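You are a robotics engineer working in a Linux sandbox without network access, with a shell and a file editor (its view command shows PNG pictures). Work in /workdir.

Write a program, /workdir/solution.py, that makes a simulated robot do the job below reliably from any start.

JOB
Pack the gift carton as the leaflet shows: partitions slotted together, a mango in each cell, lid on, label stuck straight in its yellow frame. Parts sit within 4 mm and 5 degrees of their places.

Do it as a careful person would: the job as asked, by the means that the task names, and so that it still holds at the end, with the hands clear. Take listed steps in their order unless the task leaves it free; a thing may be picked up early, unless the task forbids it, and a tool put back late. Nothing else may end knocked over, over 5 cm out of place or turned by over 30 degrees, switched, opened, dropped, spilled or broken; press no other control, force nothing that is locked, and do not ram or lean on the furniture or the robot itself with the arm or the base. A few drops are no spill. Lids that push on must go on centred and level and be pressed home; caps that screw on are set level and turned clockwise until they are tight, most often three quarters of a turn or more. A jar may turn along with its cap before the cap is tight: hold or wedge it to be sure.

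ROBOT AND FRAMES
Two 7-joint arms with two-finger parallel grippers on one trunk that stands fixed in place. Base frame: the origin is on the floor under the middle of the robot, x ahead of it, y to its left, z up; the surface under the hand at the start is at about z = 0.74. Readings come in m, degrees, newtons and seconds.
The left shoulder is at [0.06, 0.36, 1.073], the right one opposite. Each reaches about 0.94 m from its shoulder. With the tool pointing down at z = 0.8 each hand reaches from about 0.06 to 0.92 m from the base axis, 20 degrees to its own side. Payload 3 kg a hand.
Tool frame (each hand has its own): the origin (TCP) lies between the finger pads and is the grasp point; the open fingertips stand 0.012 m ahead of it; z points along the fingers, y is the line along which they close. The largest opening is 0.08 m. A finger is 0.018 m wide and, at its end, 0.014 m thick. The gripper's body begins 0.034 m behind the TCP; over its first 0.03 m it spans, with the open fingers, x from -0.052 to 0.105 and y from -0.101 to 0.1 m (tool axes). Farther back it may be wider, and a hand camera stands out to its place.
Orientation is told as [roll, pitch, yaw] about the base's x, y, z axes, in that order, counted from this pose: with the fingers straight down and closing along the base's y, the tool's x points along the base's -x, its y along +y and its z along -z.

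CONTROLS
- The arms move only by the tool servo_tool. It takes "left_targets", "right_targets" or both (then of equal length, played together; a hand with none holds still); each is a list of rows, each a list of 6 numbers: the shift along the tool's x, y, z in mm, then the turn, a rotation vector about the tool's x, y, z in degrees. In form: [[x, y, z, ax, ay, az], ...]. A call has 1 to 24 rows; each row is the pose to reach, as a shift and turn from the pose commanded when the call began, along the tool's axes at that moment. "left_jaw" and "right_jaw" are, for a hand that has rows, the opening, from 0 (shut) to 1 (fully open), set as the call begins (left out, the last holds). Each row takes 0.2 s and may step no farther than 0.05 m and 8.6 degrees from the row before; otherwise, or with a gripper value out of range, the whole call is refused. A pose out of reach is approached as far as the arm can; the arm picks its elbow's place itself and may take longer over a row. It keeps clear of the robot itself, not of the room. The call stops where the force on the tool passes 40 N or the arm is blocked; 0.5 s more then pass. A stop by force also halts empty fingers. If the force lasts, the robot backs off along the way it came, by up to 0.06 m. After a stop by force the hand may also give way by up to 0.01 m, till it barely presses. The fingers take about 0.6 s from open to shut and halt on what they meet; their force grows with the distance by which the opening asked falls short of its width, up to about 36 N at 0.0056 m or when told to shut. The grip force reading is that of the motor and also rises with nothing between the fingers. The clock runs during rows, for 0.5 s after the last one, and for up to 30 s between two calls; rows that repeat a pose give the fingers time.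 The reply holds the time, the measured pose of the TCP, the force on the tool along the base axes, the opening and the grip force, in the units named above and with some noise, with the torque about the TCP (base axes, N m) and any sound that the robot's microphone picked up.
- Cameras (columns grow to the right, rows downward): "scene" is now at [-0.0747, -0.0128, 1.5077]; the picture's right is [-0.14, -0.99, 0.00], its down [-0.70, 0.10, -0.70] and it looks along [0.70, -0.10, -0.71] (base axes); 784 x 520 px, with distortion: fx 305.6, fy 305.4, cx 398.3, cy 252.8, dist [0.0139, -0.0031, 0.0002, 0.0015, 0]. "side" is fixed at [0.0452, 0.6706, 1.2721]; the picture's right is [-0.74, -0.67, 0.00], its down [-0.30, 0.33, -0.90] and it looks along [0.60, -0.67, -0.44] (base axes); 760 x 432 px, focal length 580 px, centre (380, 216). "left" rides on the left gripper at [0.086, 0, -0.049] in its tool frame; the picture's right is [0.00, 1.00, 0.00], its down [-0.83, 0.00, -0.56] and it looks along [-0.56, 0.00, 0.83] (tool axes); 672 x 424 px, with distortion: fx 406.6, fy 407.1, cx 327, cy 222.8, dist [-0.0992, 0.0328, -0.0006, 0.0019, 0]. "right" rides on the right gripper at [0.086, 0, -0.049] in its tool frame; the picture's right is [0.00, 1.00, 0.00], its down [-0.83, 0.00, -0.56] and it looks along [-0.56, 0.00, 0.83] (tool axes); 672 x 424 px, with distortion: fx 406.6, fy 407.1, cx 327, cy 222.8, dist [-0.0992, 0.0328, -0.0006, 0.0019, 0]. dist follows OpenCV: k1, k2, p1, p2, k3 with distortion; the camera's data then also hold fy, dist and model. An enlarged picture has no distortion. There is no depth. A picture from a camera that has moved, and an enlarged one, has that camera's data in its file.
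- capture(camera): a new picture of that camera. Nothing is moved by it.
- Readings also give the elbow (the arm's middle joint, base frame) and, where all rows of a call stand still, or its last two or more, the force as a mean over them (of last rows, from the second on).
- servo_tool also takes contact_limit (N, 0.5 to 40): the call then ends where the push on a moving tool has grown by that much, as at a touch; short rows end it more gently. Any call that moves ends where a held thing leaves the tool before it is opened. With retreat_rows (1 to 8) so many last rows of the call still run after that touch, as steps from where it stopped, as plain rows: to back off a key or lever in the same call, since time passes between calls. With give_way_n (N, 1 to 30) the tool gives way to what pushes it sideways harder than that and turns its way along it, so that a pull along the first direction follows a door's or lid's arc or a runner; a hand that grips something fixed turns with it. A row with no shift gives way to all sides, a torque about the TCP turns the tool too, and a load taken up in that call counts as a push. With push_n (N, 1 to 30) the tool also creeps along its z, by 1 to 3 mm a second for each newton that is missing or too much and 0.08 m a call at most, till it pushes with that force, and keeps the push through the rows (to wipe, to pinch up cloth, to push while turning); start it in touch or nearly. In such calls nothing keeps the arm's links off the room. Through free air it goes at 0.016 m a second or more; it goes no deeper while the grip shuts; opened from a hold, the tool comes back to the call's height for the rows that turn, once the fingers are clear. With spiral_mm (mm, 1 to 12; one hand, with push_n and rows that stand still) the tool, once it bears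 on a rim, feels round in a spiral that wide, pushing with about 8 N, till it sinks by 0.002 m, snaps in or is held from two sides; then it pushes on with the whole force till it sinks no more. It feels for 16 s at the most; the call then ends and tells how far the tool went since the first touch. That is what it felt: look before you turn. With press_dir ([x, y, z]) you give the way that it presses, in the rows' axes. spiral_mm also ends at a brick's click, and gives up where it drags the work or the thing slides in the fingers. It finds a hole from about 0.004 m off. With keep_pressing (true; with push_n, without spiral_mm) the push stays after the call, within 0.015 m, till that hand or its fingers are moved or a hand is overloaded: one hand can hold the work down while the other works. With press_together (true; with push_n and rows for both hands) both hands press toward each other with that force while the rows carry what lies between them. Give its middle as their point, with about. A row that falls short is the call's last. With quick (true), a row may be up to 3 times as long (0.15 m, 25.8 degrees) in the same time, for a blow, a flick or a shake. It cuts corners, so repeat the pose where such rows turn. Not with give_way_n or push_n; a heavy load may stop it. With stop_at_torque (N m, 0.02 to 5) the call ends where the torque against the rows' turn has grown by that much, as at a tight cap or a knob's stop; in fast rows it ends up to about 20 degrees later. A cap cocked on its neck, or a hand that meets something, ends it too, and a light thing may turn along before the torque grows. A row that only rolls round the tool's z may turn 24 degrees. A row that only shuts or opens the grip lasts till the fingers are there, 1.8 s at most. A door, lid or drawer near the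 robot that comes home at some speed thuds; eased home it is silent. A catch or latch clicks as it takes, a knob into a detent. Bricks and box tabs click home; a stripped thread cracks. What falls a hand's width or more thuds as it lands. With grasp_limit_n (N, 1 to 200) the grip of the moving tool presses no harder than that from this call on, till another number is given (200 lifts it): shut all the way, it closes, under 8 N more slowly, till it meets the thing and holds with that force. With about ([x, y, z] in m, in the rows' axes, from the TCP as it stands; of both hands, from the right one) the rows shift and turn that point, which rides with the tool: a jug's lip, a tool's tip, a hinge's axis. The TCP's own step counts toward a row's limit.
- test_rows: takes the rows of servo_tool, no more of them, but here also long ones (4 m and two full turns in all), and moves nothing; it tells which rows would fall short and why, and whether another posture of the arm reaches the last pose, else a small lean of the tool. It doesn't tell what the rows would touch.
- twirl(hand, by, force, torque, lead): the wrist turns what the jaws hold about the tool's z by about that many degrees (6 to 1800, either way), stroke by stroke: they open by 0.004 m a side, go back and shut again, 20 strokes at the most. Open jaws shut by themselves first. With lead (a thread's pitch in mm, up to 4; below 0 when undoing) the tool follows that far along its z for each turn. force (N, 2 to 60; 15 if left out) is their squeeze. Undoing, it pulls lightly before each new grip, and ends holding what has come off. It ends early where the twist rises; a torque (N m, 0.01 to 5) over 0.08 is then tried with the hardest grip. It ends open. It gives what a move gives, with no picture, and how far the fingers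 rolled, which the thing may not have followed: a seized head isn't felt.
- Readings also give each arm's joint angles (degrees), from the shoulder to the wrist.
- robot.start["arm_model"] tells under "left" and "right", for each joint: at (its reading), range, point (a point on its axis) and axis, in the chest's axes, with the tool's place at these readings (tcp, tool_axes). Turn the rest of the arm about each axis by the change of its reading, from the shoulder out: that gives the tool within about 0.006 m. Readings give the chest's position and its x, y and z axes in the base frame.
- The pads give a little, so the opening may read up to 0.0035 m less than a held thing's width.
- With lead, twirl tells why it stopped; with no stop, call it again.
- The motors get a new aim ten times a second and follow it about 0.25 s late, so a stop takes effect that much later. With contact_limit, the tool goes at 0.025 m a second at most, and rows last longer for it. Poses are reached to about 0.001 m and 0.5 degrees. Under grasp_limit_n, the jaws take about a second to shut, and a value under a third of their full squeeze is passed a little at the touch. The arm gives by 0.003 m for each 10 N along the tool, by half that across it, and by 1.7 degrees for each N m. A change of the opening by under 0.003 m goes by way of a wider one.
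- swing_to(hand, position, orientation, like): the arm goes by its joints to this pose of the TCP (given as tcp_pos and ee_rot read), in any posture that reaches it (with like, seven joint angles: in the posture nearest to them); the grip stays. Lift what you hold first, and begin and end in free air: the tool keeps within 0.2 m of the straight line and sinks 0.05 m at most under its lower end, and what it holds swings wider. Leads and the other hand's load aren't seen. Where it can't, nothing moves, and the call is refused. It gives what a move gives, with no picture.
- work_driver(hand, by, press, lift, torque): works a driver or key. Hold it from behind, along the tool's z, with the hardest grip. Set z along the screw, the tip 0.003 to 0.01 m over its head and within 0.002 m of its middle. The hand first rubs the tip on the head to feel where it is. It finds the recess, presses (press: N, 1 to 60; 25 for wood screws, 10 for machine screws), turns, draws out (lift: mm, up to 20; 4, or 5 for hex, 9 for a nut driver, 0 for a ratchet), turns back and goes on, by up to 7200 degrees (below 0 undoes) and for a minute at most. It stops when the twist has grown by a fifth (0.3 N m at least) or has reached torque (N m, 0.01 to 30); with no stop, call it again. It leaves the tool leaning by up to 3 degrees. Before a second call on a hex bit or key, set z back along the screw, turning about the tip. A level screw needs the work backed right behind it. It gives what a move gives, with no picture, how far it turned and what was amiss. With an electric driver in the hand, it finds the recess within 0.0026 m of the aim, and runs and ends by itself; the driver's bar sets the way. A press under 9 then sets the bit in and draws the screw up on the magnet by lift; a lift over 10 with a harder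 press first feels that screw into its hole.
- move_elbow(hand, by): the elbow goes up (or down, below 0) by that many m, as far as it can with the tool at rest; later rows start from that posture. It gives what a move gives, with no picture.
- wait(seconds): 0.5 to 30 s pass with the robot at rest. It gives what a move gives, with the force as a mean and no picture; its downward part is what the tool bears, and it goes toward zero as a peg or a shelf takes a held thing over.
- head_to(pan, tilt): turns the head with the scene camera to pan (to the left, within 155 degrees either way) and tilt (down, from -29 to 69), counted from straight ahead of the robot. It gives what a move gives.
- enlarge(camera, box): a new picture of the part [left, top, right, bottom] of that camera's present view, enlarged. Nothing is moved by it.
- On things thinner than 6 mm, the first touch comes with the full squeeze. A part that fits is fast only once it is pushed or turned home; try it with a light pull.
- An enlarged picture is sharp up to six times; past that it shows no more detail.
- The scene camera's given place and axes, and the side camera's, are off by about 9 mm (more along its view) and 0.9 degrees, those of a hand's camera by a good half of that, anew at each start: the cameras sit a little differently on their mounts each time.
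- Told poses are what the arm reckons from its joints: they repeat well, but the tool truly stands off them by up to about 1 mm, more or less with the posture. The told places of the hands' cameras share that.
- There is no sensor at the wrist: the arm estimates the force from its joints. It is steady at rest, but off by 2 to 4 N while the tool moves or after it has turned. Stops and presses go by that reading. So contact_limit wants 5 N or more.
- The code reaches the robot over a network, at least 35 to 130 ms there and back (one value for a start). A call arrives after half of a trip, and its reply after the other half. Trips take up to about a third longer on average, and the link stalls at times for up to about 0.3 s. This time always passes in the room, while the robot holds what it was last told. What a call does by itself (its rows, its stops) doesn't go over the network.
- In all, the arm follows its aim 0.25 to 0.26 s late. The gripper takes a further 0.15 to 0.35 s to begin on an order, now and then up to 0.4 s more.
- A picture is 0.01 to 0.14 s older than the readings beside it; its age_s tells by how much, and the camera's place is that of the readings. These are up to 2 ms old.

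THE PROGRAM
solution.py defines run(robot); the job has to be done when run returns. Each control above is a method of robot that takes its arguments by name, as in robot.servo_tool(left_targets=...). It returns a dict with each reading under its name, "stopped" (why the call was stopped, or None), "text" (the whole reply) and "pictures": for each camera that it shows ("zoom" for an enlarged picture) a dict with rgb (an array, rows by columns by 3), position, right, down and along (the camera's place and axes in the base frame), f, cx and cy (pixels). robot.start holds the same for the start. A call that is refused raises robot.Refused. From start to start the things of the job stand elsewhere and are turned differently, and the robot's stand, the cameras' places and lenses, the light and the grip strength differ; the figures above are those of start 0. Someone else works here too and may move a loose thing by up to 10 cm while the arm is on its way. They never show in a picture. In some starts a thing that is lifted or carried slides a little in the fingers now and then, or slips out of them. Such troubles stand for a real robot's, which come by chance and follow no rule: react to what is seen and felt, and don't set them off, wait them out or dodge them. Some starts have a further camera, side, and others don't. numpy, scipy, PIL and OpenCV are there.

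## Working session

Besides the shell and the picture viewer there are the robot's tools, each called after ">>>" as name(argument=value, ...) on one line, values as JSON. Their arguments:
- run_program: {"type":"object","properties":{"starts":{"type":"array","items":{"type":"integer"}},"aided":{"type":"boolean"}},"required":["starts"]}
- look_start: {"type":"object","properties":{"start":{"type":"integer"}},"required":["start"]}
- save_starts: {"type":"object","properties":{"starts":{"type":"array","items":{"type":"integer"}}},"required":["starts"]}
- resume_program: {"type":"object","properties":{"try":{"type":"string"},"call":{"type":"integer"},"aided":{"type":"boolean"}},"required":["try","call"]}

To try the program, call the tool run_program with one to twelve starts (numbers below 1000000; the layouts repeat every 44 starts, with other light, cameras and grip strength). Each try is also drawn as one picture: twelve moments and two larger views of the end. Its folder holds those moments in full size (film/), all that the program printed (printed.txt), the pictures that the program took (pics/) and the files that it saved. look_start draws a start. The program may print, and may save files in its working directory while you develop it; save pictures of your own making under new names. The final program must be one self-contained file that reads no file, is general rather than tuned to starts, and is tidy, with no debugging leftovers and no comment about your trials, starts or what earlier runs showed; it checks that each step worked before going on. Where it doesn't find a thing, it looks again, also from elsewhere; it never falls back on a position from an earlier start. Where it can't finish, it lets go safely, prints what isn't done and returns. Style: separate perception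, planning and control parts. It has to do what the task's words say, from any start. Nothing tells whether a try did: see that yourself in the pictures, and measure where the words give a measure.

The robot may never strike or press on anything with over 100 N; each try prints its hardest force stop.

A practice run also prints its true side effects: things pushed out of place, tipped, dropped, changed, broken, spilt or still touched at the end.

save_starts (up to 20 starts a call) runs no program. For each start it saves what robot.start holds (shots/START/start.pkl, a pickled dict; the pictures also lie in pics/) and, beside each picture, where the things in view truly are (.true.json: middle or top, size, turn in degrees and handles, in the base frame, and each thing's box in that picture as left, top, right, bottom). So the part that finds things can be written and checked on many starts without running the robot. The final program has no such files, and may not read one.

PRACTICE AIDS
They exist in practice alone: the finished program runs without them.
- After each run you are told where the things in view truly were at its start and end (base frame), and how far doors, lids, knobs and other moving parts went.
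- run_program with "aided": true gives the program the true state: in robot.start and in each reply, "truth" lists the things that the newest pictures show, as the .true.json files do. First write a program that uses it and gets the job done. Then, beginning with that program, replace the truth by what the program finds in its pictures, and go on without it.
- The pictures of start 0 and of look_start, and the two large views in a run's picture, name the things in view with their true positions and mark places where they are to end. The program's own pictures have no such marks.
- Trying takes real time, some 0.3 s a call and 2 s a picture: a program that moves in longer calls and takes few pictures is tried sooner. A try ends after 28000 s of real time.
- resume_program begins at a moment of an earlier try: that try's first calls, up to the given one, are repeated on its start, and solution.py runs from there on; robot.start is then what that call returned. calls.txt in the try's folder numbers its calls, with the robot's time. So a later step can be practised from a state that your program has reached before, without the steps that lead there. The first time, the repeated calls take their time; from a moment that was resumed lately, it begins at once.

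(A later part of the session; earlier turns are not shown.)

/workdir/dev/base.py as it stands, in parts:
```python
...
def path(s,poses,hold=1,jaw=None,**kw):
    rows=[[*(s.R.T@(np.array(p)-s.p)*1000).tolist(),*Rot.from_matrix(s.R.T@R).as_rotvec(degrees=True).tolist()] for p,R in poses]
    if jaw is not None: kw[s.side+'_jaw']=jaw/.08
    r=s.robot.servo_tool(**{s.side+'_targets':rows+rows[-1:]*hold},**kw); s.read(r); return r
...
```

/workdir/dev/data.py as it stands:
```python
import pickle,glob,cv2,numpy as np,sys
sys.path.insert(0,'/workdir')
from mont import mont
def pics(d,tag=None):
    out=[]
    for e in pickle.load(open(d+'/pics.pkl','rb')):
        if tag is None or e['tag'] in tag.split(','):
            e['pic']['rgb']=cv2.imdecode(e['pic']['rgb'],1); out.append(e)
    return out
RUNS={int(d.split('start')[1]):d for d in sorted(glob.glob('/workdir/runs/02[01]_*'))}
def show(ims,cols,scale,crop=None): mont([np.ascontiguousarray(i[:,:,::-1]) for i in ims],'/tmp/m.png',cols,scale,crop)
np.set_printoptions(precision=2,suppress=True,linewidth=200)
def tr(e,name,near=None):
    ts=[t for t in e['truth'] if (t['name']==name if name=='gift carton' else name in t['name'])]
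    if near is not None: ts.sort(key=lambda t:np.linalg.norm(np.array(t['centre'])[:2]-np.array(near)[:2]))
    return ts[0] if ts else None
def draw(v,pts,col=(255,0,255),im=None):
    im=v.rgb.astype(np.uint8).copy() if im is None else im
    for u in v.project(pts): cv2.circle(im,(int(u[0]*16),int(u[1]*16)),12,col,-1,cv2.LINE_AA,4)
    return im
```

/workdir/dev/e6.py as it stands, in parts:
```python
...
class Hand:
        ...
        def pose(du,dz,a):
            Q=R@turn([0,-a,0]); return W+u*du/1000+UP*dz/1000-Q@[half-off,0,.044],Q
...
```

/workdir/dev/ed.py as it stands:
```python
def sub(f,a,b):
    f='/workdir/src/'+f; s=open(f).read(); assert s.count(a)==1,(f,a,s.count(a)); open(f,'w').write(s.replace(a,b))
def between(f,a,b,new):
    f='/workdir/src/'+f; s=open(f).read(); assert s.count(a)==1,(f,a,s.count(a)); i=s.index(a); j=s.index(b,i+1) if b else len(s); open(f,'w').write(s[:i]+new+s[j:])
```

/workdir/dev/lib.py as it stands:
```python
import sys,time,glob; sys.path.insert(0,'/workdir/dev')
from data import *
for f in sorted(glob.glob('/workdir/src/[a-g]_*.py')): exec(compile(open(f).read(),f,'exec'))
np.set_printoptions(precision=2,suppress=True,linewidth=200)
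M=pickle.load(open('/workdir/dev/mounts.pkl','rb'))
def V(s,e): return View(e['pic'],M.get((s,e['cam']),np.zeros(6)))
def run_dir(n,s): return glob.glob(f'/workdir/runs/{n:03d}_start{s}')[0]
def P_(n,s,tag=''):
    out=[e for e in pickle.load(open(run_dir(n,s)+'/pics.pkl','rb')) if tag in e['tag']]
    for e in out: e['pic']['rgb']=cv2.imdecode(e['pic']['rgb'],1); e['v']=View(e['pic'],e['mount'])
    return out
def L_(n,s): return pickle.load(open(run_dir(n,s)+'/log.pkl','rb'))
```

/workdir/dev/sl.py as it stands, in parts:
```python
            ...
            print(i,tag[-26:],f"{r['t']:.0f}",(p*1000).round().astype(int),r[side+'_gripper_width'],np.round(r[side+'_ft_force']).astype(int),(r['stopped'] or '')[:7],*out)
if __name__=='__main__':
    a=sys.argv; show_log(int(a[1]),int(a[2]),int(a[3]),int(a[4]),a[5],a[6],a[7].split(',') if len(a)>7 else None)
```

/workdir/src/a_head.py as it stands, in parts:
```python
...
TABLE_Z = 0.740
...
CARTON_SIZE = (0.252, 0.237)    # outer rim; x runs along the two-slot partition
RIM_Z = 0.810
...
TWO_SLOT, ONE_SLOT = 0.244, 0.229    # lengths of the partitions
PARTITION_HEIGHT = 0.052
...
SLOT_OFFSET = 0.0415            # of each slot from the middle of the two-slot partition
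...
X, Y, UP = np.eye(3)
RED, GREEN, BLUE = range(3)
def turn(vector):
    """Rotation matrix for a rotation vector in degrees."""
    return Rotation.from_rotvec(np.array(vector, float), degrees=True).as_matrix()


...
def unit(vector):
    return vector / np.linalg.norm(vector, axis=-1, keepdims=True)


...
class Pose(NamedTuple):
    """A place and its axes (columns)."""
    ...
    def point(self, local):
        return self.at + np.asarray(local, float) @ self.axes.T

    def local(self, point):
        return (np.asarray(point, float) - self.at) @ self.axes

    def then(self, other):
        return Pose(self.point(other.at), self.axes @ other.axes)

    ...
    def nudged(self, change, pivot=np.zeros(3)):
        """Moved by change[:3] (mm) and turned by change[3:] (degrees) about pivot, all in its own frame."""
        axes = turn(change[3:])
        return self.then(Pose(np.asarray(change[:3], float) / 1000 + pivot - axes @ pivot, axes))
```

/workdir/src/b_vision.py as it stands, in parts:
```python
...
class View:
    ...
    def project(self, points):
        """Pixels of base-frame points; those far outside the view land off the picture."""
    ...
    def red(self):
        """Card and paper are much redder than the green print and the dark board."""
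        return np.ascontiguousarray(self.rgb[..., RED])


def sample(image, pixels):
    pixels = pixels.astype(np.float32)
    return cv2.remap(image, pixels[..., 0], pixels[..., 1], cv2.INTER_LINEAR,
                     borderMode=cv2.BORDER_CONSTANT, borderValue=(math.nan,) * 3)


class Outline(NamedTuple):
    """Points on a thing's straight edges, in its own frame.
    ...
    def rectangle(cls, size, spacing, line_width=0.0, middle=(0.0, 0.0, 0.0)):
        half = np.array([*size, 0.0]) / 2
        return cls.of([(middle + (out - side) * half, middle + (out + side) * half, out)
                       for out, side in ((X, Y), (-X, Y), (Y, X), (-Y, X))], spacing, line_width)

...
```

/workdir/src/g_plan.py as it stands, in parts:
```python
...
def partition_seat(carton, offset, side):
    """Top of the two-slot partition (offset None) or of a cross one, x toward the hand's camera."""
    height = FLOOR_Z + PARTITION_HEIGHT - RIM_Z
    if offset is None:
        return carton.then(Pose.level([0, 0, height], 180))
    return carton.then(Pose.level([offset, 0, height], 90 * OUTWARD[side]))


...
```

View /tmp/m.png

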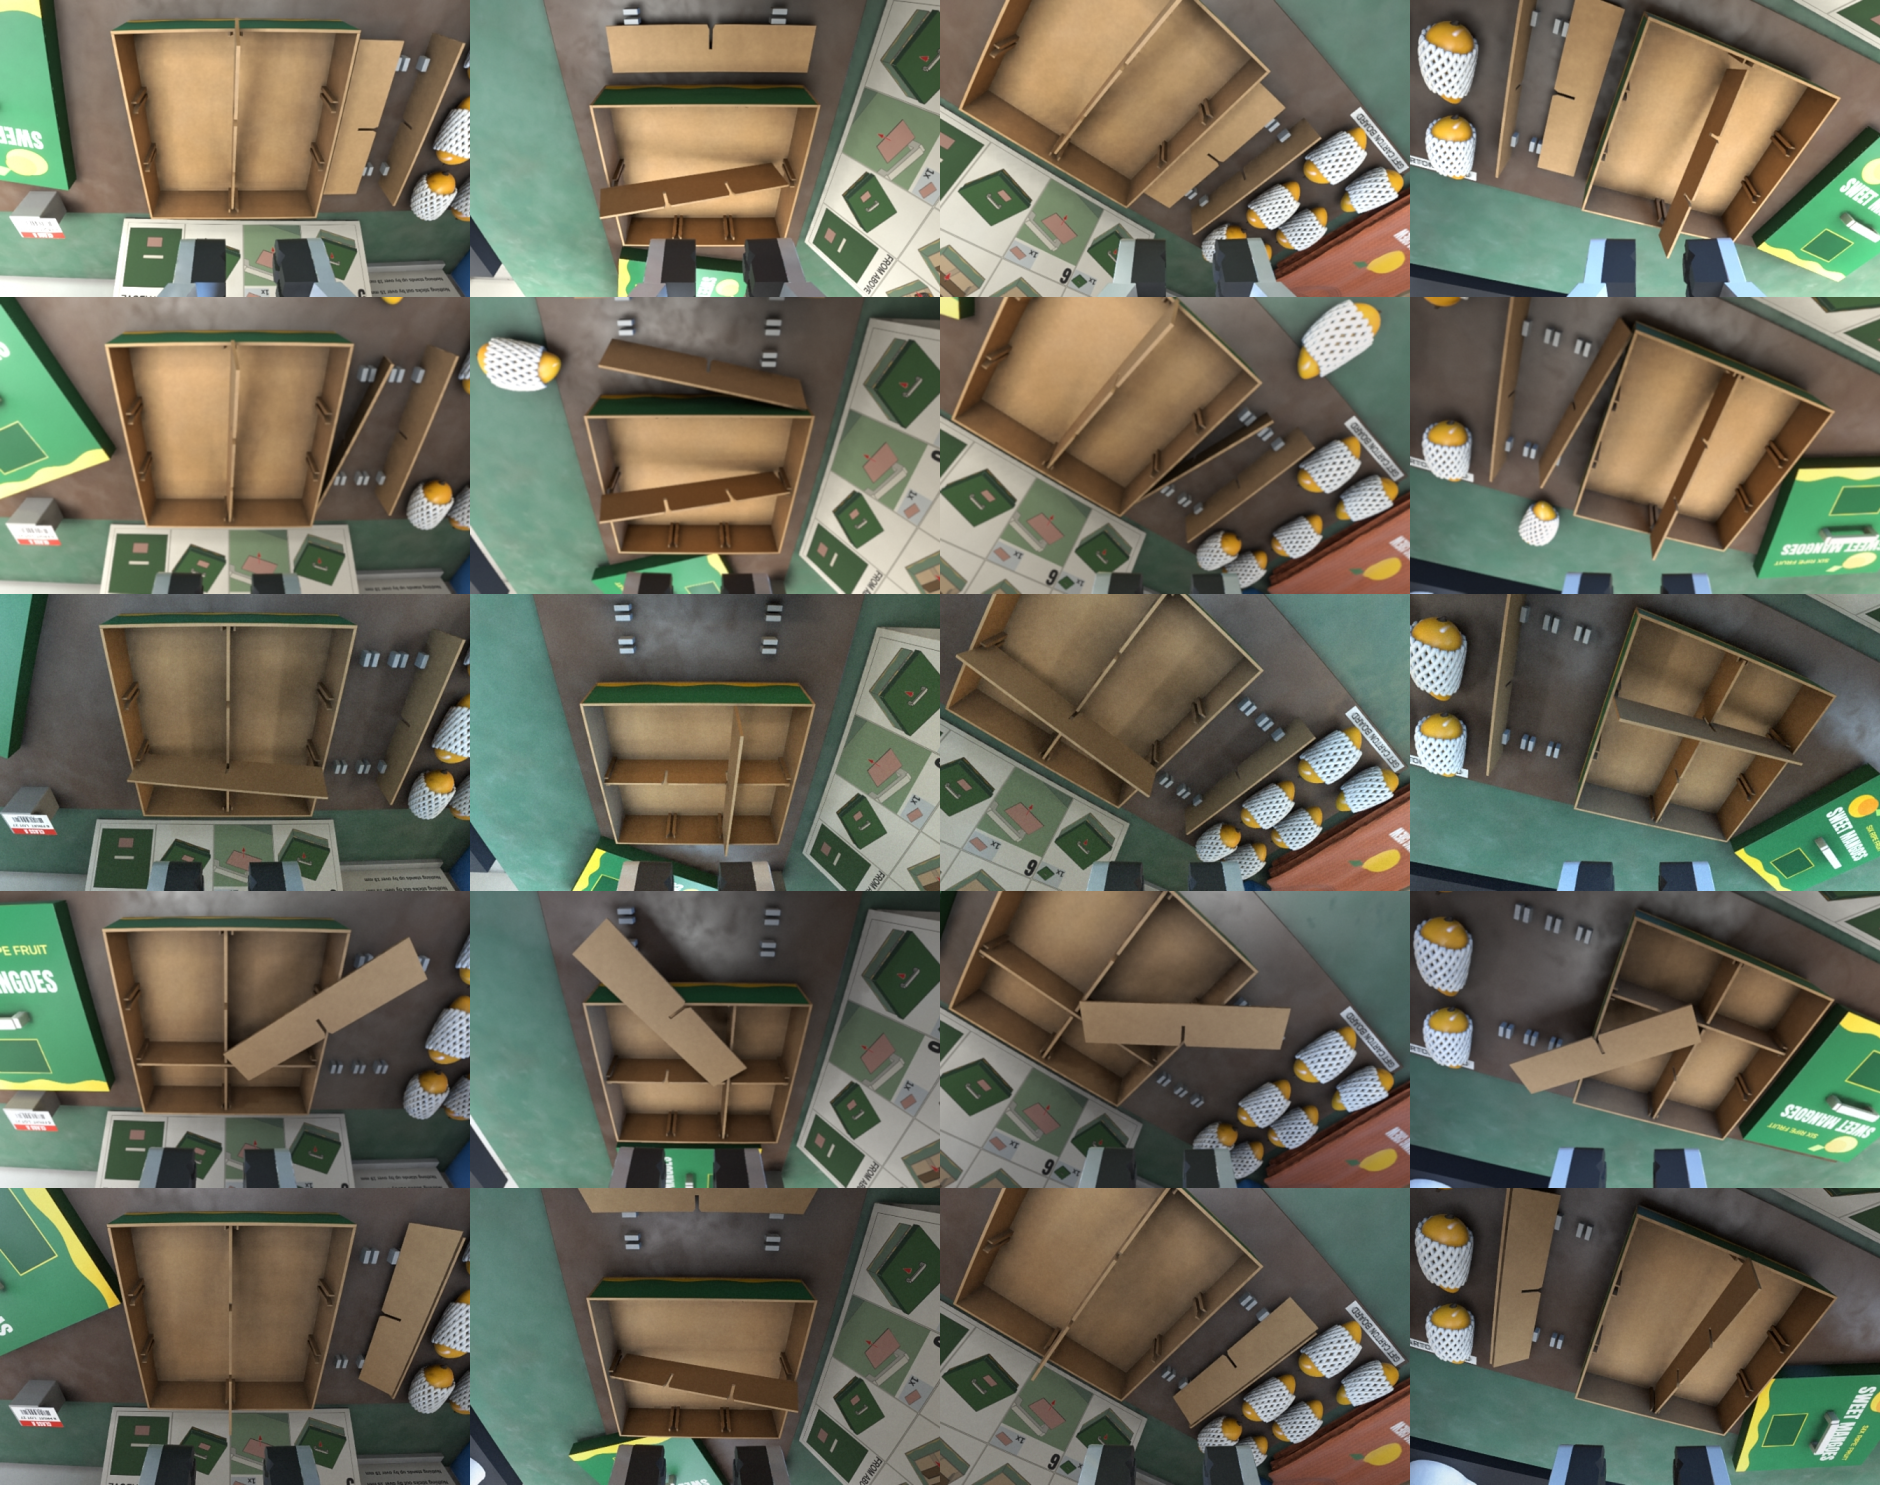

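```bash
cd /workdir && cat > src/d_stray.py <<'E'


def straight_edges(view):
    """Lines of sight through both ends of each long straight edge in the picture."""
    lens = np.array([[view.focal[0], 0, view.centre[0]], [0, view.focal[1], view.centre[1]], [0, 0, 1]])
    light = cv2.undistort(np.sqrt(view.red / view.red.max()) * 255, lens, view.distortion)
    ends = cv2.createLineSegmentDetector(quant=1.0).detect(light.astype(np.uint8))[0]
    ends = np.zeros((0, 2, 2)) if ends is None else ends.reshape(-1, 2, 2)
    ends = ends[np.linalg.norm(ends[:, 0] - ends[:, 1], axis=1) > 45]
    return np.dstack([(ends - view.centre) / view.focal, np.ones(ends.shape[:2])]) @ view.camera.axes.T


def edges_in_space(views):
    """End points of the edges, not too steep and low over the table, that two of the views may share."""
    found = []
    for pair in itertools.combinations([(view.camera.at, straight_edges(view)) for view in views], 2):
        (eye, sights), (other_eye, other_sights) = pair
        sights, other_sights = np.broadcast_arrays(sights[:, None], other_sights[None])
        plane, other_plane = (unit(np.cross(s[..., 0, :], s[..., 1, :])) for s in (sights, other_sights))
        way = np.cross(plane, other_plane)
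        ends = np.concatenate([
            a + s * ((p @ (b - a))[..., None] / np.einsum("...ij,...j->...i", s, p))[..., None]
            for a, b, s, p in ((eye, other_eye, sights, other_plane), (other_eye, eye, other_sights, plane))], 2)
        along = np.einsum("...ij,...j->...i", ends, unit(way))
        shared = (np.minimum(along[..., :2].max(-1), along[..., 2:].max(-1))
                  - np.maximum(along[..., :2].min(-1), along[..., 2:].min(-1)))
        keep = ((np.linalg.norm(way, axis=-1) > 0.15) & (np.abs(unit(way)[..., 2]) < 0.6) & (shared > 0.04)
                & (np.ptp(along, axis=-1) < TWO_SLOT + 0.01)
                & np.all((ends[..., 2] > TABLE_Z - 0.004) & (ends[..., 2] < RIM_Z + 0.07), -1))
        found += [points[[np.argmin(order), np.argmax(order)]] for points, order in zip(ends[keep], along[keep])]
    return np.reshape(found, (-1, 2, 3))


class EdgeEvidence:
    """How well straight lines in space lie on edges, of either sense, in several views."""

    def __init__(self, views):
        self.views, self.tensors = views, []
        for view in views:
            light = cv2.GaussianBlur(np.log(view.rgb + 15), (0, 0), 0.9)
            down, right = np.gradient(light, axis=(0, 1))
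            self.tensors.append(cv2.GaussianBlur(
                np.dstack([(a * b).mean(-1) for a, b in ((right, right), (right, down), (down, down))]), (0, 0), 1.3))

    def support(self, starts, ends, count):
        """From 0 to 1 for each line."""
        points = starts[:, None] + (ends - starts)[:, None] * np.linspace(0.02, 0.98, count)[:, None]
        scores = []
        for view, tensor in zip(self.views, self.tensors):
            pixels = view.project(points)
            x, y = np.moveaxis(unit(np.gradient(pixels, axis=1) + 1e-9), -1, 0)
            xx, xy, yy = np.moveaxis(sample(tensor, pixels), -1, 0)
            across, along = y * y * xx - 2 * x * y * xy + x * x * yy, x * x * xx + 2 * x * y * xy + y * y * yy
            step = np.maximum(np.sqrt(np.abs(across)) - 1.5 * np.sqrt(np.abs(along)), 0)
            scores.append(np.nan_to_num(step / (step + 0.015), nan=0.25))
        return np.mean(scores, (0, 2))

    def of_cards(self, middles, axes, length):
        """The support of each card's four edges; its x runs along it and its z across."""
        along, across = axes[..., 0] * length / 2, axes[..., 2] * PARTITION_HEIGHT / 2
        long, short = ([self.support(middles + side * out - half, middles + side * out + half, count)
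                        for side in (1, -1)] for out, half, count in ((across, along, 24), (along, across, 6)))
        return 0.6 * np.sqrt(np.prod(long, 0)) + 0.2 * np.sum(short, 0)


def cards_on_edge(edge, length):
    """Middles and axes of the cards, rolled every way, that have this piece of line in a long edge."""
    along = unit(edge[1] - edge[0])
    level = unit(np.cross(UP, along))
    spare = max(0.0, length - np.linalg.norm(edge[1] - edge[0])) / 2
    rolls, shifts = (grid.reshape(-1, 1) for grid in np.meshgrid(
        np.radians(np.arange(0, 360, 5)), np.linspace(-spare, spare, 2 * math.ceil(spare / 0.008) + 1)))
    across = np.cos(rolls) * level + np.sin(rolls) * np.cross(along, level)
    axes = np.stack([np.broadcast_to(along, across.shape), np.cross(across, along), across], -1)
    return edge.mean(0) + shifts * along + across * PARTITION_HEIGHT / 2, axes


def settle_card(evidence, middle, axes, length):
    """Shakes the card, less and less, toward the best support; returns its middle's pose and that support."""
    random = np.random.default_rng(0)
    for size in np.geomspace(1, 0.15, 10):
        changes = random.normal(size=(150, 6)) * size * [0.004, 0.001, 0.001, 3, 0.6, 0.6]
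        scores = evidence.of_cards(middle + changes[:, :3] @ axes.T, axes @ turn(changes[:, 3:]), length)
        change = changes[np.argsort(scores)[-8:]].mean(0)
        middle, axes = middle + axes @ change[:3], axes @ turn(change[3:])
    return Pose(middle, axes), evidence.of_cards(middle[None], axes[None], length)[0]
E
cat > dev/t10.py <<'E'
from lib import *
CASES=[(15,1),(16,1),(17,0),(18,0),(19,1),(20,0),(22,0),(23,1),(25,1),(15,0),(16,0),(19,0),(21,1)]
def case(s,k):
    P=P_(28,s,'survey')[4*k:4*k+4]; return [e['v'] for e in P],Pose(*P[0]['carton']),P
def box(pose,length,z0=-PARTITION_HEIGHT/2):
    o=Outline.rectangle((length,PARTITION_HEIGHT),0.004); return pose.point(np.c_[o.points[:,0],0*o.points[:,0],o.points[:,1]+z0+PARTITION_HEIGHT/2])
if __name__=='__main__':
  for s,k in CASES[:5]:
    vs,c,P=case(s,k); t0=time.time()
    E=edges_in_space(vs); ev=EdgeEvidence(vs); sup=ev.support(E[:,0],E[:,1],16)
    print(s,[len(straight_edges(v)) for v in vs],len(E),[(sup>t).sum() for t in(.4,.5,.6,.7)],round(time.time()-t0,1))
    res=[]
    for e in E[sup>.55]:
        m,a=cards_on_edge(e,0.235); sc=ev.of_cards(m,a,0.235); i=sc.argmax(); res.append((sc[i],m[i],a[i]))
    res.sort(key=lambda r:-r[0]); seen=[]
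    for sc,m,a in res:
        if all(np.linalg.norm(m-o)>.012 for o in seen) and len(seen)<7:
            seen.append(m); print('  ',round(sc,2),c.local(m)*1000,'yaw',round(Pose(m,a).yaw),'lean',round(Pose(m,a).tilt))
    print('   truth',[(c.local(t['centre'])*1000).round() for t in P[1]['truth'] if 'slot' in t['name']],round(time.time()-t0,1))
E
python dev/t10.py
```

```text
15 [73, 86, 70, 57] 527 [np.int64(504), np.int64(433), np.int64(325), np.int64(219)] 0.4
   0.74 [  7.59 165.56 -49.02] yaw 0 lean 90
   0.73 [  5.41 128.47 -29.01] yaw -180 lean 25
   0.69 [-10.08   0.74  -3.36] yaw -1 lean 15
   0.69 [ -6.22 116.38 -34.27] yaw -1 lean 6
   0.68 [ -3.92 127.7  -21.34] yaw 0 lean 25
   0.67 [126.16  -2.67 -32.77] yaw -90 lean 5
   0.67 [ 23.16 127.34 -25.98] yaw 0 lean 25
   truth [array([-11.,  -1.,  -2.]), array([  7., 165., -47.]), array([ -0., 235., -36.])] 15.6
16 [63, 70, 68, 56] 460 [np.int64(439), np.int64(359), np.int64(281), np.int64(209)] 0.4
   0.7 [ -8.25 116.69 -27.21] yaw -180 lean 5
   0.68 [  2.61 129.94 -24.84] yaw -180 lean 25
   0.66 [ 11.31 153.17 -41.81] yaw 168 lean 20
   0.65 [ 14.53 139.67 -10.93] yaw 175 lean 36
   0.64 [ 13.34 144.2  -58.88] yaw -7 lean 29
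   0.64 [-6.04  3.76 -3.36] yaw -1 lean 15
   0.63 [122.19  -0.5  -26.45] yaw -90 lean 10
   truth [array([-3.,  1., -3.]), array([ 10., 152., -37.]), array([  0., 234., -36.])] 12.6
17 [59, 64, 52, 42] 368 [np.int64(356), np.int64(286), np.int64(228), np.int64(165)] 0.4
   0.65 [123.5   -0.46 -28.47] yaw -90 lean 5
   0.64 [-125.78   -0.29  -29.92] yaw -90 lean 0
   0.63 [  5.56   1.66 -32.23] yaw 180 lean 1
   0.61 [146.96   0.02 -19.63] yaw -90 lean 45
   0.58 [ -72.92 -264.82  -48.49] yaw 151 lean 55
   0.57 [ -8.26 115.66 -26.5 ] yaw -180 lean 0
   0.57 [195.04 -48.59 -48.4 ] yaw 90 lean 45
   truth [array([ -1.,   1., -32.]), array([41., -1., 10.]), array([ -0., 236., -36.])] 9.0
18 [72, 76, 66, 52] 459 [np.int64(442), np.int64(336), np.int64(257), np.int64(202)] 0.4
   0.68 [-30.51 101.43   0.84] yaw 129 lean 90
   0.68 [124.05  -0.83 -29.67] yaw -90 lean 5
   0.67 [ 10.8    0.2  -33.92] yaw -1 lean 2
   0.63 [-126.8     0.48  -26.2 ] yaw 90 lean 0
   0.62 [201.53  -9.18 -74.56] yaw 90 lean 45
   0.62 [199.48   6.32 -69.02] yaw -90 lean 40
   0.61 [149.5    2.14 -23.04] yaw -90 lean 45
   truth [array([  1.,  -0., -32.]), array([ 42.,  -1., -32.]), array([-29., 102.,   1.])] 11.2
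19 [72, 72, 75, 57] 513 [np.int64(490), np.int64(386), np.int64(298), np.int64(232)] 0.4
   0.73 [ 6.3   1.31 -2.48] yaw -180 lean 14
   0.71 [ -4.63 216.74 -31.28] yaw -180 lean 45
   0.68 [ -8.62 115.54 -27.59] yaw 180 lean 0
   0.66 [-124.95   -0.35  -31.35] yaw -90 lean 0
   0.63 [122.76   0.1  -27.49] yaw -90 lean 10
   0.62 [200.85 -18.74 -72.54] yaw 90 lean 45
   0.61 [-5.46  1.01 -6.01] yaw -180 lean 14
   truth [array([ 3.,  0., -3.]), array([ -6., 217., -30.]), array([ -0., 236., -36.])] 13.1
```

```bash
cd /workdir && cat >> src/d_stray.py <<'E'


def lies_on(edges, lines, tolerance):
    """For each edge, whether both its ends are that close to one of the lines."""
    gaps = np.linalg.norm(np.cross(edges[:, None] - lines[None, :, :1], unit(lines[:, 1:] - lines[:, :1])), axis=-1)
    return (gaps.max(-1) < tolerance).any(1)


def long_edges(top, length):
    return top.point([[[x * length / 2, 0, z] for x in (-1, 1)] for z in (0, -PARTITION_HEIGHT)])


def plain_card_share(views, top, length):
    """How much of a partition's face shows as plain brown card, in the views that face it."""
    face = top.point([[[x, 0, -z] for x in np.linspace(-0.45, 0.45, 16) * length] for z in (0.012, 0.026, 0.04)])
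    shares, weights = [], []
    for view in views:
        colours = sample(cv2.blur(view.rgb, (3, 3)), view.project(face)).reshape(-1, 3) + 1
        colours = colours[np.isfinite(colours[:, RED])]
        if len(colours):
            red, green, blue = colours.T
            brown = (blue < 0.8 * red) & (green < 0.97 * red) & (green > 0.5 * red) & (green - blue < 0.4 * red)
            shares.append(np.mean(brown & (np.abs(np.log(red / np.median(red))) < 0.25)))
            weights.append(len(colours) * unit(top.local(view.camera.at))[1] ** 2)
    return np.average(shares, weights=weights) if shares else 0.0


def slot_support(evidence, top, length):
    """How well the slots show where a partition of that length has them."""
    places, rise = ((-SLOT_OFFSET, SLOT_OFFSET), -0.014) if length == TWO_SLOT else ((0.0,), -0.038)
    flanks = np.array([[x + side * 0.002, 0, rise] for x in places for side in (1, -1)])
    return max(evidence.support(*(top.point(flanks + [shift, 0, z]) for z in (-0.009, 0.009)), 6).mean()
               for shift in np.linspace(-0.004, 0.004, 9))


def find_loose_partitions(views, known):
    """(pose of the top's middle, length) of each partition that does not lie on the known lines, however it lies."""
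    evidence, edges = EdgeEvidence(views), edges_in_space(views)
    edges = edges[~lies_on(edges, known, 0.005)]
    support = evidence.support(edges[:, 0], edges[:, 1], 16) if len(edges) else np.zeros(0)
    edges = edges[np.argsort(-support)][:np.sum(support > 0.45)]
    guesses = []
    while len(edges):
        middles, axes = cards_on_edge(edges[0], ONE_SLOT)
        scores = evidence.of_cards(middles, axes, ONE_SLOT)
        for best in np.argsort(-scores)[:30:3]:
            top = Pose(middles[best], axes[best]).then(Pose.level(UP * PARTITION_HEIGHT / 2))
            if scores[best] > 0.35 and not lies_on(long_edges(top, ONE_SLOT), known, 0.005).any():
                guesses.append((scores[best] * plain_card_share(views, top, ONE_SLOT), middles[best], axes[best]))
        edges = edges[~lies_on(edges, edges[:1], 0.002)]
    found, tried = [], []
    for score, middle, axes in sorted(guesses, key=lambda guess: -guess[0]):
        if score < 0.25 or len(tried) == 8:
            break
        if any(np.linalg.norm(middle - other) < 0.012 for other in tried):
            continue
        tried.append(middle)
        for length in (ONE_SLOT, TWO_SLOT):
            card, outline = settle_card(evidence, middle, axes, length)
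            tops = [card.nudged([0, 0, 0, flip, 0, 0]).then(Pose.level(UP * PARTITION_HEIGHT / 2)) for flip in (0, 180)]
            slots = [slot_support(evidence, top, length) for top in tops]
            top = tops[np.argmax(slots)]
            found.append((outline, plain_card_share(views, top, length), max(slots), min(slots), top, length))
    return found
E
cat > dev/t11.py <<'E'
from t10 import *
def known_lines(c,seated):
    x,y=np.divide(CARTON_SIZE,2)-0.0015; cs=np.array([[x,y],[x,-y],[-x,-y],[-x,y]])
    L=[c.point([[*a,z],[*b,z]]) for z in (0,0.75-RIM_Z) for a,b in zip(cs,np.roll(cs,1,0))]
    for o in seated: L+=list(long_edges(partition_seat(c,o,'left'),0.2))
    return np.array(L)
if __name__=='__main__':
  for s,k in CASES[int(sys.argv[1]):int(sys.argv[2])]:
    vs,c,P=case(s,k); t0=time.time()
    T=[t for t in P[1]['truth']+P[0]['truth']+P[3]['truth'] if 'slot' in t['name']]; T=list({tuple(t['centre']):t for t in T}.values())
    n=sum(abs(t['centre'][2]-.778)<.0015 and t['tilt']<2 for t in T)
    F=find_loose_partitions(vs,known_lines(c,[None,SLOT_OFFSET,-SLOT_OFFSET][:n]))
    print(s,k,round(time.time()-t0),'s; loose',len(T)-n)
    for o,p,s1,s0,top,l in sorted(F,key=lambda f:-f[0]*f[1]*f[2])[:5]:
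        m=top.point([0,0,-.026]); t=min(T,key=lambda t:np.linalg.norm(m-t['centre'])); d=(m-t['centre'])*1000
        print(f'   {o*p*s1:.2f} o{o:.2f} p{p:.2f} s{s1:.2f}/{s0:.2f} {l} tilt {top.tilt:.0f}', (t['name'][:3],d.round(),t['tilt']) if np.linalg.norm(d)<12 else c.local(m)*1000//1)
E
python dev/t11.py 0 5 > /tmp/a & python dev/t11.py 5 10 > /tmp/b; wait; cat /tmp/a /tmp/b | sed 's/array//'
```

```text
15 1 26 s; loose 3
   0.73 o0.77 p1.00 s0.94/0.00 0.229 tilt 85 ('one', ([-1., -0.,  2.]), 90)
   0.57 o0.74 p0.97 s0.79/0.38 0.244 tilt 14 ('two', ([-1.,  0., -4.]), 15)
   0.57 o0.75 p0.97 s0.77/0.41 0.244 tilt 15 ('two', ([-0.,  2.,  1.]), 15)
   0.57 o0.69 p0.92 s0.89/0.50 0.229 tilt 2 [124.  -3. -32.]
   0.32 o0.59 p1.00 s0.54/0.45 0.229 tilt 25 [  5. 150. -73.]
16 1 20 s; loose 3
   0.42 o0.69 p0.98 s0.62/0.21 0.244 tilt 16 ('two', ([-2.,  1., -1.]), 15)
   0.41 o0.69 p0.96 s0.62/0.21 0.244 tilt 16 ('two', ([-2.,  1., -2.]), 15)
   0.39 o0.58 p0.94 s0.72/0.56 0.244 tilt 21 [   2. -130.  -33.]
   0.37 o0.67 p0.89 s0.61/0.48 0.229 tilt 33 ('one', ([5., 3., 4.]), 19)
   0.36 o0.67 p0.94 s0.57/0.23 0.244 tilt 16 ('two', ([-3.,  1., -4.]), 15)
17 0 12 s; loose 2
   0.39 o0.65 p0.85 s0.70/0.54 0.229 tilt 4 [122.   0. -24.]
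   0.33 o0.51 p0.93 s0.69/0.52 0.244 tilt 22 [   0. -130.  -27.]
   0.29 o0.64 p0.94 s0.48/0.43 0.244 tilt 1 ('two', ([8., 1., 2.]), 0)
   0.28 o0.63 p0.90 s0.49/0.32 0.244 tilt 1 ('two', ([10., -1., -4.]), 0)
   0.28 o0.57 p0.96 s0.50/0.19 0.229 tilt 8 ('one', ([ 1., -1., -1.]), 7)
18 0 18 s; loose 1
   0.64 o0.76 p1.00 s0.84/0.01 0.229 tilt 86 ('one', ([-2.,  0.,  2.]), 92)
   0.63 o0.77 p1.00 s0.82/0.01 0.229 tilt 88 ('one', ([-2.,  1.,  3.]), 92)
   0.38 o0.67 p0.79 s0.72/0.53 0.229 tilt 5 [121.   3. -24.]
   0.32 o0.56 p0.86 s0.67/0.43 0.244 tilt 24 [   1. -126.  -22.]
   0.30 o0.63 p0.73 s0.66/0.40 0.244 tilt 14 [   1. -109.  -23.]
19 1 23 s; loose 3
   0.69 o0.75 p1.00 s0.93/0.04 0.229 tilt 40 ('one', ([-0., -2.,  2.]), 45)
   0.55 o0.66 p1.00 s0.83/0.07 0.229 tilt 63 ('one', ([ 0.,  3., -4.]), 45)
   0.37 o0.75 p0.95 s0.52/0.31 0.244 tilt 15 ('two', ([ 3.,  0., -1.]), 14)
   0.37 o0.56 p0.90 s0.73/0.46 0.244 tilt 22 [   5. -124.  -22.]
   0.36 o0.74 p0.97 s0.50/0.31 0.244 tilt 14 ('two', ([1., 1., 4.]), 14)
20 0 25 s; loose 1
   0.74 o0.83 p0.99 s0.90/0.01 0.229 tilt 87 ('one', ([ 1., -0.,  1.]), 91)
   0.74 o0.82 p0.99 s0.90/0.01 0.229 tilt 90 ('one', ([0., 1., 2.]), 91)
   0.74 o0.83 p0.99 s0.90/0.01 0.229 tilt 88 ('one', ([1., 0., 1.]), 91)
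   0.36 o0.59 p0.91 s0.68/0.51 0.244 tilt 21 [   3. -123.  -19.]
   0.36 o0.60 p0.88 s0.68/0.54 0.244 tilt 20 [   2. -124.  -22.]
22 0 17 s; loose 2
   0.50 o0.66 p0.85 s0.90/0.56 0.229 tilt 6 [122.   0. -25.]
   0.44 o0.68 p0.96 s0.68/0.23 0.229 tilt 15 ('one', ([-0.,  2., -3.]), 15)
   0.38 o0.59 p0.89 s0.73/0.51 0.244 tilt 22 [   4. -131.  -32.]
   0.31 o0.69 p0.79 s0.57/0.53 0.244 tilt 1 ('two', ([7., 1., 1.]), 0)
   0.29 o0.70 p0.79 s0.53/0.53 0.244 tilt 1 ('two', ([ 7.,  0., -4.]), 0)
23 1 22 s; loose 1
   0.66 o0.73 p1.00 s0.91/0.03 0.229 tilt 87 ('one', ([-1.,  2.,  3.]), 90)
   0.51 o0.72 p0.82 s0.87/0.70 0.229 tilt 3 [125.   2. -31.]
   0.40 o0.59 p0.93 s0.72/0.50 0.244 tilt 22 [   4. -129.  -30.]
   0.38 o0.72 p0.85 s0.62/0.55 0.244 tilt 2 ('two', ([ 7.,  2., -3.]), 1)
   0.37 o0.73 p0.83 s0.61/0.56 0.244 tilt 2 ('two', ([ 7.,  1., -6.]), 1)
25 1 19 s; loose 1
   0.47 o0.68 p0.81 s0.86/0.60 0.229 tilt 7 [122.   0. -26.]
   0.39 o0.59 p0.91 s0.71/0.52 0.244 tilt 23 [   3. -129.  -28.]
   0.36 o0.75 p0.81 s0.60/0.53 0.244 tilt 2 ('two', ([8., 3., 4.]), 0)
   0.36 o0.75 p0.81 s0.60/0.53 0.244 tilt 2 ('two', ([8., 3., 4.]), 0)
   0.36 o0.64 p0.79 s0.71/0.38 0.244 tilt 10 [   1. -110.  -23.]
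15 0 21 s; loose 3
   0.58 o0.77 p1.00 s0.76/0.39 0.244 tilt 16 ('two', ([ 1.,  1., -1.]), 15)
   0.57 o0.76 p1.00 s0.75/0.41 0.244 tilt 15 ('two', ([0., 2., 2.]), 15)
   0.56 o0.74 p1.00 s0.76/0.39 0.244 tilt 15 ('two', ([-2.,  1., -3.]), 15)
   0.55 o0.69 p0.89 s0.89/0.56 0.229 tilt 3 [124.   2. -32.]
   0.39 o0.62 p0.94 s0.65/0.39 0.244 tilt 15 ('two', ([ 5., -1., -9.]), 15)
```

```bash
cd /workdir && python - <<'E'
import sys; sys.path.insert(0,'/workdir/dev')
from ed import *
f='d_stray.py'
between(f,'class EdgeEvidence:','    def support(','''class EdgeEvidence:
    """How well lines in space lie on edges, of either sense, in several views; known lines count for nothing."""

    def __init__(self, views, known=()):
        self.views, self.tensors = views, []
        for view in views:
            light = cv2.GaussianBlur(np.log(view.rgb + 15), (0, 0), 0.9)
            down, right = np.gradient(light, axis=(0, 1))
            unknown = np.ones(view.red.shape, np.uint8)
            for start, end in known:
                cv2.polylines(unknown, [np.round(view.project(np.linspace(start, end, 12))).astype(np.int32)], False, 0, 8)
            products = [(a * b).mean(-1) * unknown for a, b in ((right, right), (right, down), (down, down))]
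            self.tensors.append(cv2.GaussianBlur(np.dstack(products), (0, 0), 1.3))

''')
between(f,'def find_loose_partitions(',None,'''def find_loose_partitions(views, known):
    """(pose of the top's middle, length) of each partition that is not on the known lines, however it lies."""
    evidence, edges = EdgeEvidence(views, known), edges_in_space(views)
    support = evidence.support(edges[:, 0], edges[:, 1], 16) if len(edges) else np.zeros(0)
    edges = edges[np.argsort(-support)][:np.sum(support > 0.4)]
    guesses = []
    while len(edges):
        middles, axes = cards_on_edge(edges[0], ONE_SLOT)
        scores = evidence.of_cards(middles, axes, ONE_SLOT)
        for best in np.argsort(-scores)[:20:4]:
            top = Pose(middles[best], axes[best]).then(Pose.level(UP * PARTITION_HEIGHT / 2))
            guesses.append((scores[best] * plain_card_share(views, top, ONE_SLOT), middles[best], axes[best]))
        edges = edges[~lies_on(edges, edges[:1], 0.003)]
    found, tried = [], []
    for score, middle, axes in sorted(guesses, key=lambda guess: -guess[0]):
        if score < 0.25 or len(tried) == 6:
            break
        if any(np.linalg.norm(middle - other) < 0.015 for other in tried):
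            continue
        tried.append(middle)
        for length in (ONE_SLOT, TWO_SLOT):
            card, outline = settle_card(evidence, middle, axes, length)
            tops = [card.nudged([0, 0, 0, flip, 0, 0]).then(Pose.level(UP * PARTITION_HEIGHT / 2)) for flip in (0, 180)]
            slots = [slot_support(evidence, top, length) for top in tops]
            top = tops[np.argmax(slots)]
            found.append((outline, plain_card_share(views, top, length), max(slots), min(slots), top, length))
    return found
''')
sub(f,'np.arange(0, 360, 5)), np.linspace(-spare, spare, 2 * math.ceil(spare / 0.008) + 1)','np.arange(0, 360, 6)), np.linspace(-spare, spare, 2 * math.ceil(spare / 0.012) + 1)')
E
sed -i 's/\[:5\]:/[:4]:/' dev/t11.py
OMP_NUM_THREADS=1 python dev/t11.py 0 6 > /tmp/a & OMP_NUM_THREADS=1 python dev/t11.py 6 13 > /tmp/b; wait; cat /tmp/a /tmp/b | sed 's/array//'
```

```text
15 1 9 s; loose 3
   0.65 o0.69 p1.00 s0.94/0.02 0.229 tilt 85 ('one', ([-1.,  1.,  2.]), 90)
   0.56 o0.74 p0.97 s0.78/0.40 0.244 tilt 16 ('two', ([ 0.,  1., -1.]), 15)
   0.56 o0.74 p0.97 s0.78/0.41 0.244 tilt 15 ('two', ([-0.,  2., -0.]), 15)
   0.56 o0.73 p0.97 s0.78/0.40 0.244 tilt 15 ('two', ([-0.,  1., -1.]), 15)
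16 1 9 s; loose 3
   0.39 o0.66 p0.96 s0.62/0.22 0.244 tilt 16 ('two', ([ 0.,  1., -1.]), 15)
   0.38 o0.66 p0.96 s0.61/0.22 0.244 tilt 15 ('two', ([-2.,  2., -3.]), 15)
   0.32 o0.59 p0.88 s0.61/0.48 0.229 tilt 33 ('one', ([4., 3., 3.]), 19)
   0.25 o0.66 p0.85 s0.44/0.07 0.229 tilt 17 ('one', ([-1.,  2., -4.]), 19)
17 0 5 s; loose 2
   0.17 o0.44 p1.00 s0.38/0.15 0.229 tilt 8 ('one', ([-1., -2.,  7.]), 0)
   0.12 o0.53 p0.98 s0.22/0.22 0.229 tilt 8 ('one', ([ 1.,  1., -2.]), 7)
   0.11 o0.53 p0.96 s0.22/0.18 0.229 tilt 8 ('one', ([ 0., -1., -1.]), 7)
   0.09 o0.38 p0.64 s0.39/0.34 0.244 tilt 48 [109.   4.  30.]
18 0 7 s; loose 1
   0.57 o0.71 p1.00 s0.80/0.00 0.229 tilt 86 ('one', ([-1., -0.,  2.]), 92)
   0.18 o0.53 p0.98 s0.35/0.35 0.244 tilt 28 [-37.  88. -24.]
   0.18 o0.45 p0.73 s0.54/0.42 0.229 tilt 31 [ -28. -180.  -63.]
   0.16 o0.59 p0.99 s0.28/0.23 0.229 tilt 28 [-42.  94. -24.]
19 1 9 s; loose 3
   0.69 o0.75 p1.00 s0.93/0.04 0.229 tilt 41 ('one', ([-0., -2.,  1.]), 45)
   0.37 o0.73 p0.95 s0.53/0.31 0.244 tilt 15 ('two', ([2., 1., 0.]), 14)
   0.27 o0.60 p0.91 s0.50/0.37 0.244 tilt 14 [-9. -2. -9.]
   0.27 o0.72 p0.96 s0.39/0.37 0.229 tilt 14 ('two', ([9., 1., 2.]), 14)
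20 0 8 s; loose 1
   0.69 o0.80 p0.99 s0.87/0.01 0.229 tilt 89 ('one', ([ 1., -0.,  2.]), 91)
   0.68 o0.79 p0.99 s0.88/0.01 0.229 tilt 90 ('one', ([ 1., -1.,  1.]), 91)
   0.27 o0.47 p0.95 s0.61/0.31 0.229 tilt 45 [-72.  26.  14.]
   0.14 o0.49 p0.97 s0.30/0.27 0.244 tilt 15 [-82.  18. -26.]
22 0 7 s; loose 2
   0.38 o0.64 p0.97 s0.61/0.19 0.229 tilt 16 ('one', ([-0.,  2., -3.]), 15)
   0.24 o0.57 p0.78 s0.53/0.53 0.229 tilt 41 [-11. 249. -24.]
   0.22 o0.55 p0.76 s0.53/0.52 0.244 tilt 41 [-13. 249. -25.]
   0.17 o0.59 p0.54 s0.54/0.53 0.229 tilt 40 [  0. 248. -24.]
23 1 8 s; loose 1
   0.66 o0.73 p1.00 s0.91/0.03 0.229 tilt 87 ('one', ([-1.,  2.,  3.]), 90)
   0.65 o0.72 p1.00 s0.91/0.02 0.229 tilt 90 ('one', ([-2.,  2.,  1.]), 90)
   0.32 o0.48 p0.99 s0.67/0.45 0.229 tilt 34 [ -3. 200. -81.]
   0.28 o0.55 p0.99 s0.52/0.48 0.229 tilt 30 [ 11. 195. -70.]
25 1 5 s; loose 1
   0.26 o0.53 p0.92 s0.55/0.09 0.229 tilt 6 ('one', ([-1., -1., -0.]), 5)
   0.24 o0.46 p0.80 s0.65/0.45 0.229 tilt 7 [124.   0. -24.]
   0.13 o0.42 p1.00 s0.30/0.29 0.229 tilt 22 [  0. 248. -34.]
   0.12 o0.46 p1.00 s0.27/0.25 0.244 tilt 16 [  7. 247. -35.]
15 0 9 s; loose 3
   0.57 o0.74 p1.00 s0.77/0.39 0.244 tilt 15 ('two', ([-0.,  1., -1.]), 15)
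   0.56 o0.74 p1.00 s0.76/0.39 0.244 tilt 15 ('two', ([ 0.,  1., -1.]), 15)
   0.29 o0.69 p0.95 s0.43/0.41 0.229 tilt 15 ('two', ([ 8.,  2., -3.]), 15)
   0.28 o0.65 p0.99 s0.45/0.43 0.229 tilt 14 [ 4.  2. -6.]
16 0 10 s; loose 3
   0.40 o0.66 p0.96 s0.64/0.22 0.244 tilt 17 ('two', ([-0.,  1., -1.]), 15)
   0.40 o0.65 p0.96 s0.64/0.21 0.244 tilt 16 ('two', ([-1.,  2., -1.]), 15)
   0.38 o0.65 p0.96 s0.61/0.21 0.244 tilt 15 ('two', ([-1.,  1., -3.]), 15)
   0.30 o0.65 p0.86 s0.54/0.53 0.229 tilt 36 [ 20. 245. -70.]
19 0 9 s; loose 3
   0.37 o0.73 p0.96 s0.53/0.30 0.244 tilt 15 ('two', ([2., 1., 0.]), 14)
   0.37 o0.73 p0.96 s0.53/0.30 0.244 tilt 15 ('two', ([ 2.,  1., -0.]), 14)
   0.27 o0.58 p0.89 s0.52/0.11 0.229 tilt 3 ('one', ([ 0., -1.,  2.]), 0)
   0.25 o0.70 p0.97 s0.37/0.36 0.229 tilt 14 ('two', ([8., 1., 3.]), 14)
21 1 10 s; loose 2
   0.28 o0.63 p0.87 s0.50/0.13 0.229 tilt 2 ('one', ([ 1., -1., -3.]), 0)
   0.21 o0.58 p0.67 s0.55/0.50 0.244 tilt 32 [  9. 246. -74.]
   0.20 o0.56 p0.85 s0.43/0.31 0.244 tilt 4 ('two', ([ 9.,  5., -3.]), 0)
   0.19 o0.62 p0.56 s0.54/0.52 0.244 tilt 36 [ 27. 246. -75.]
```

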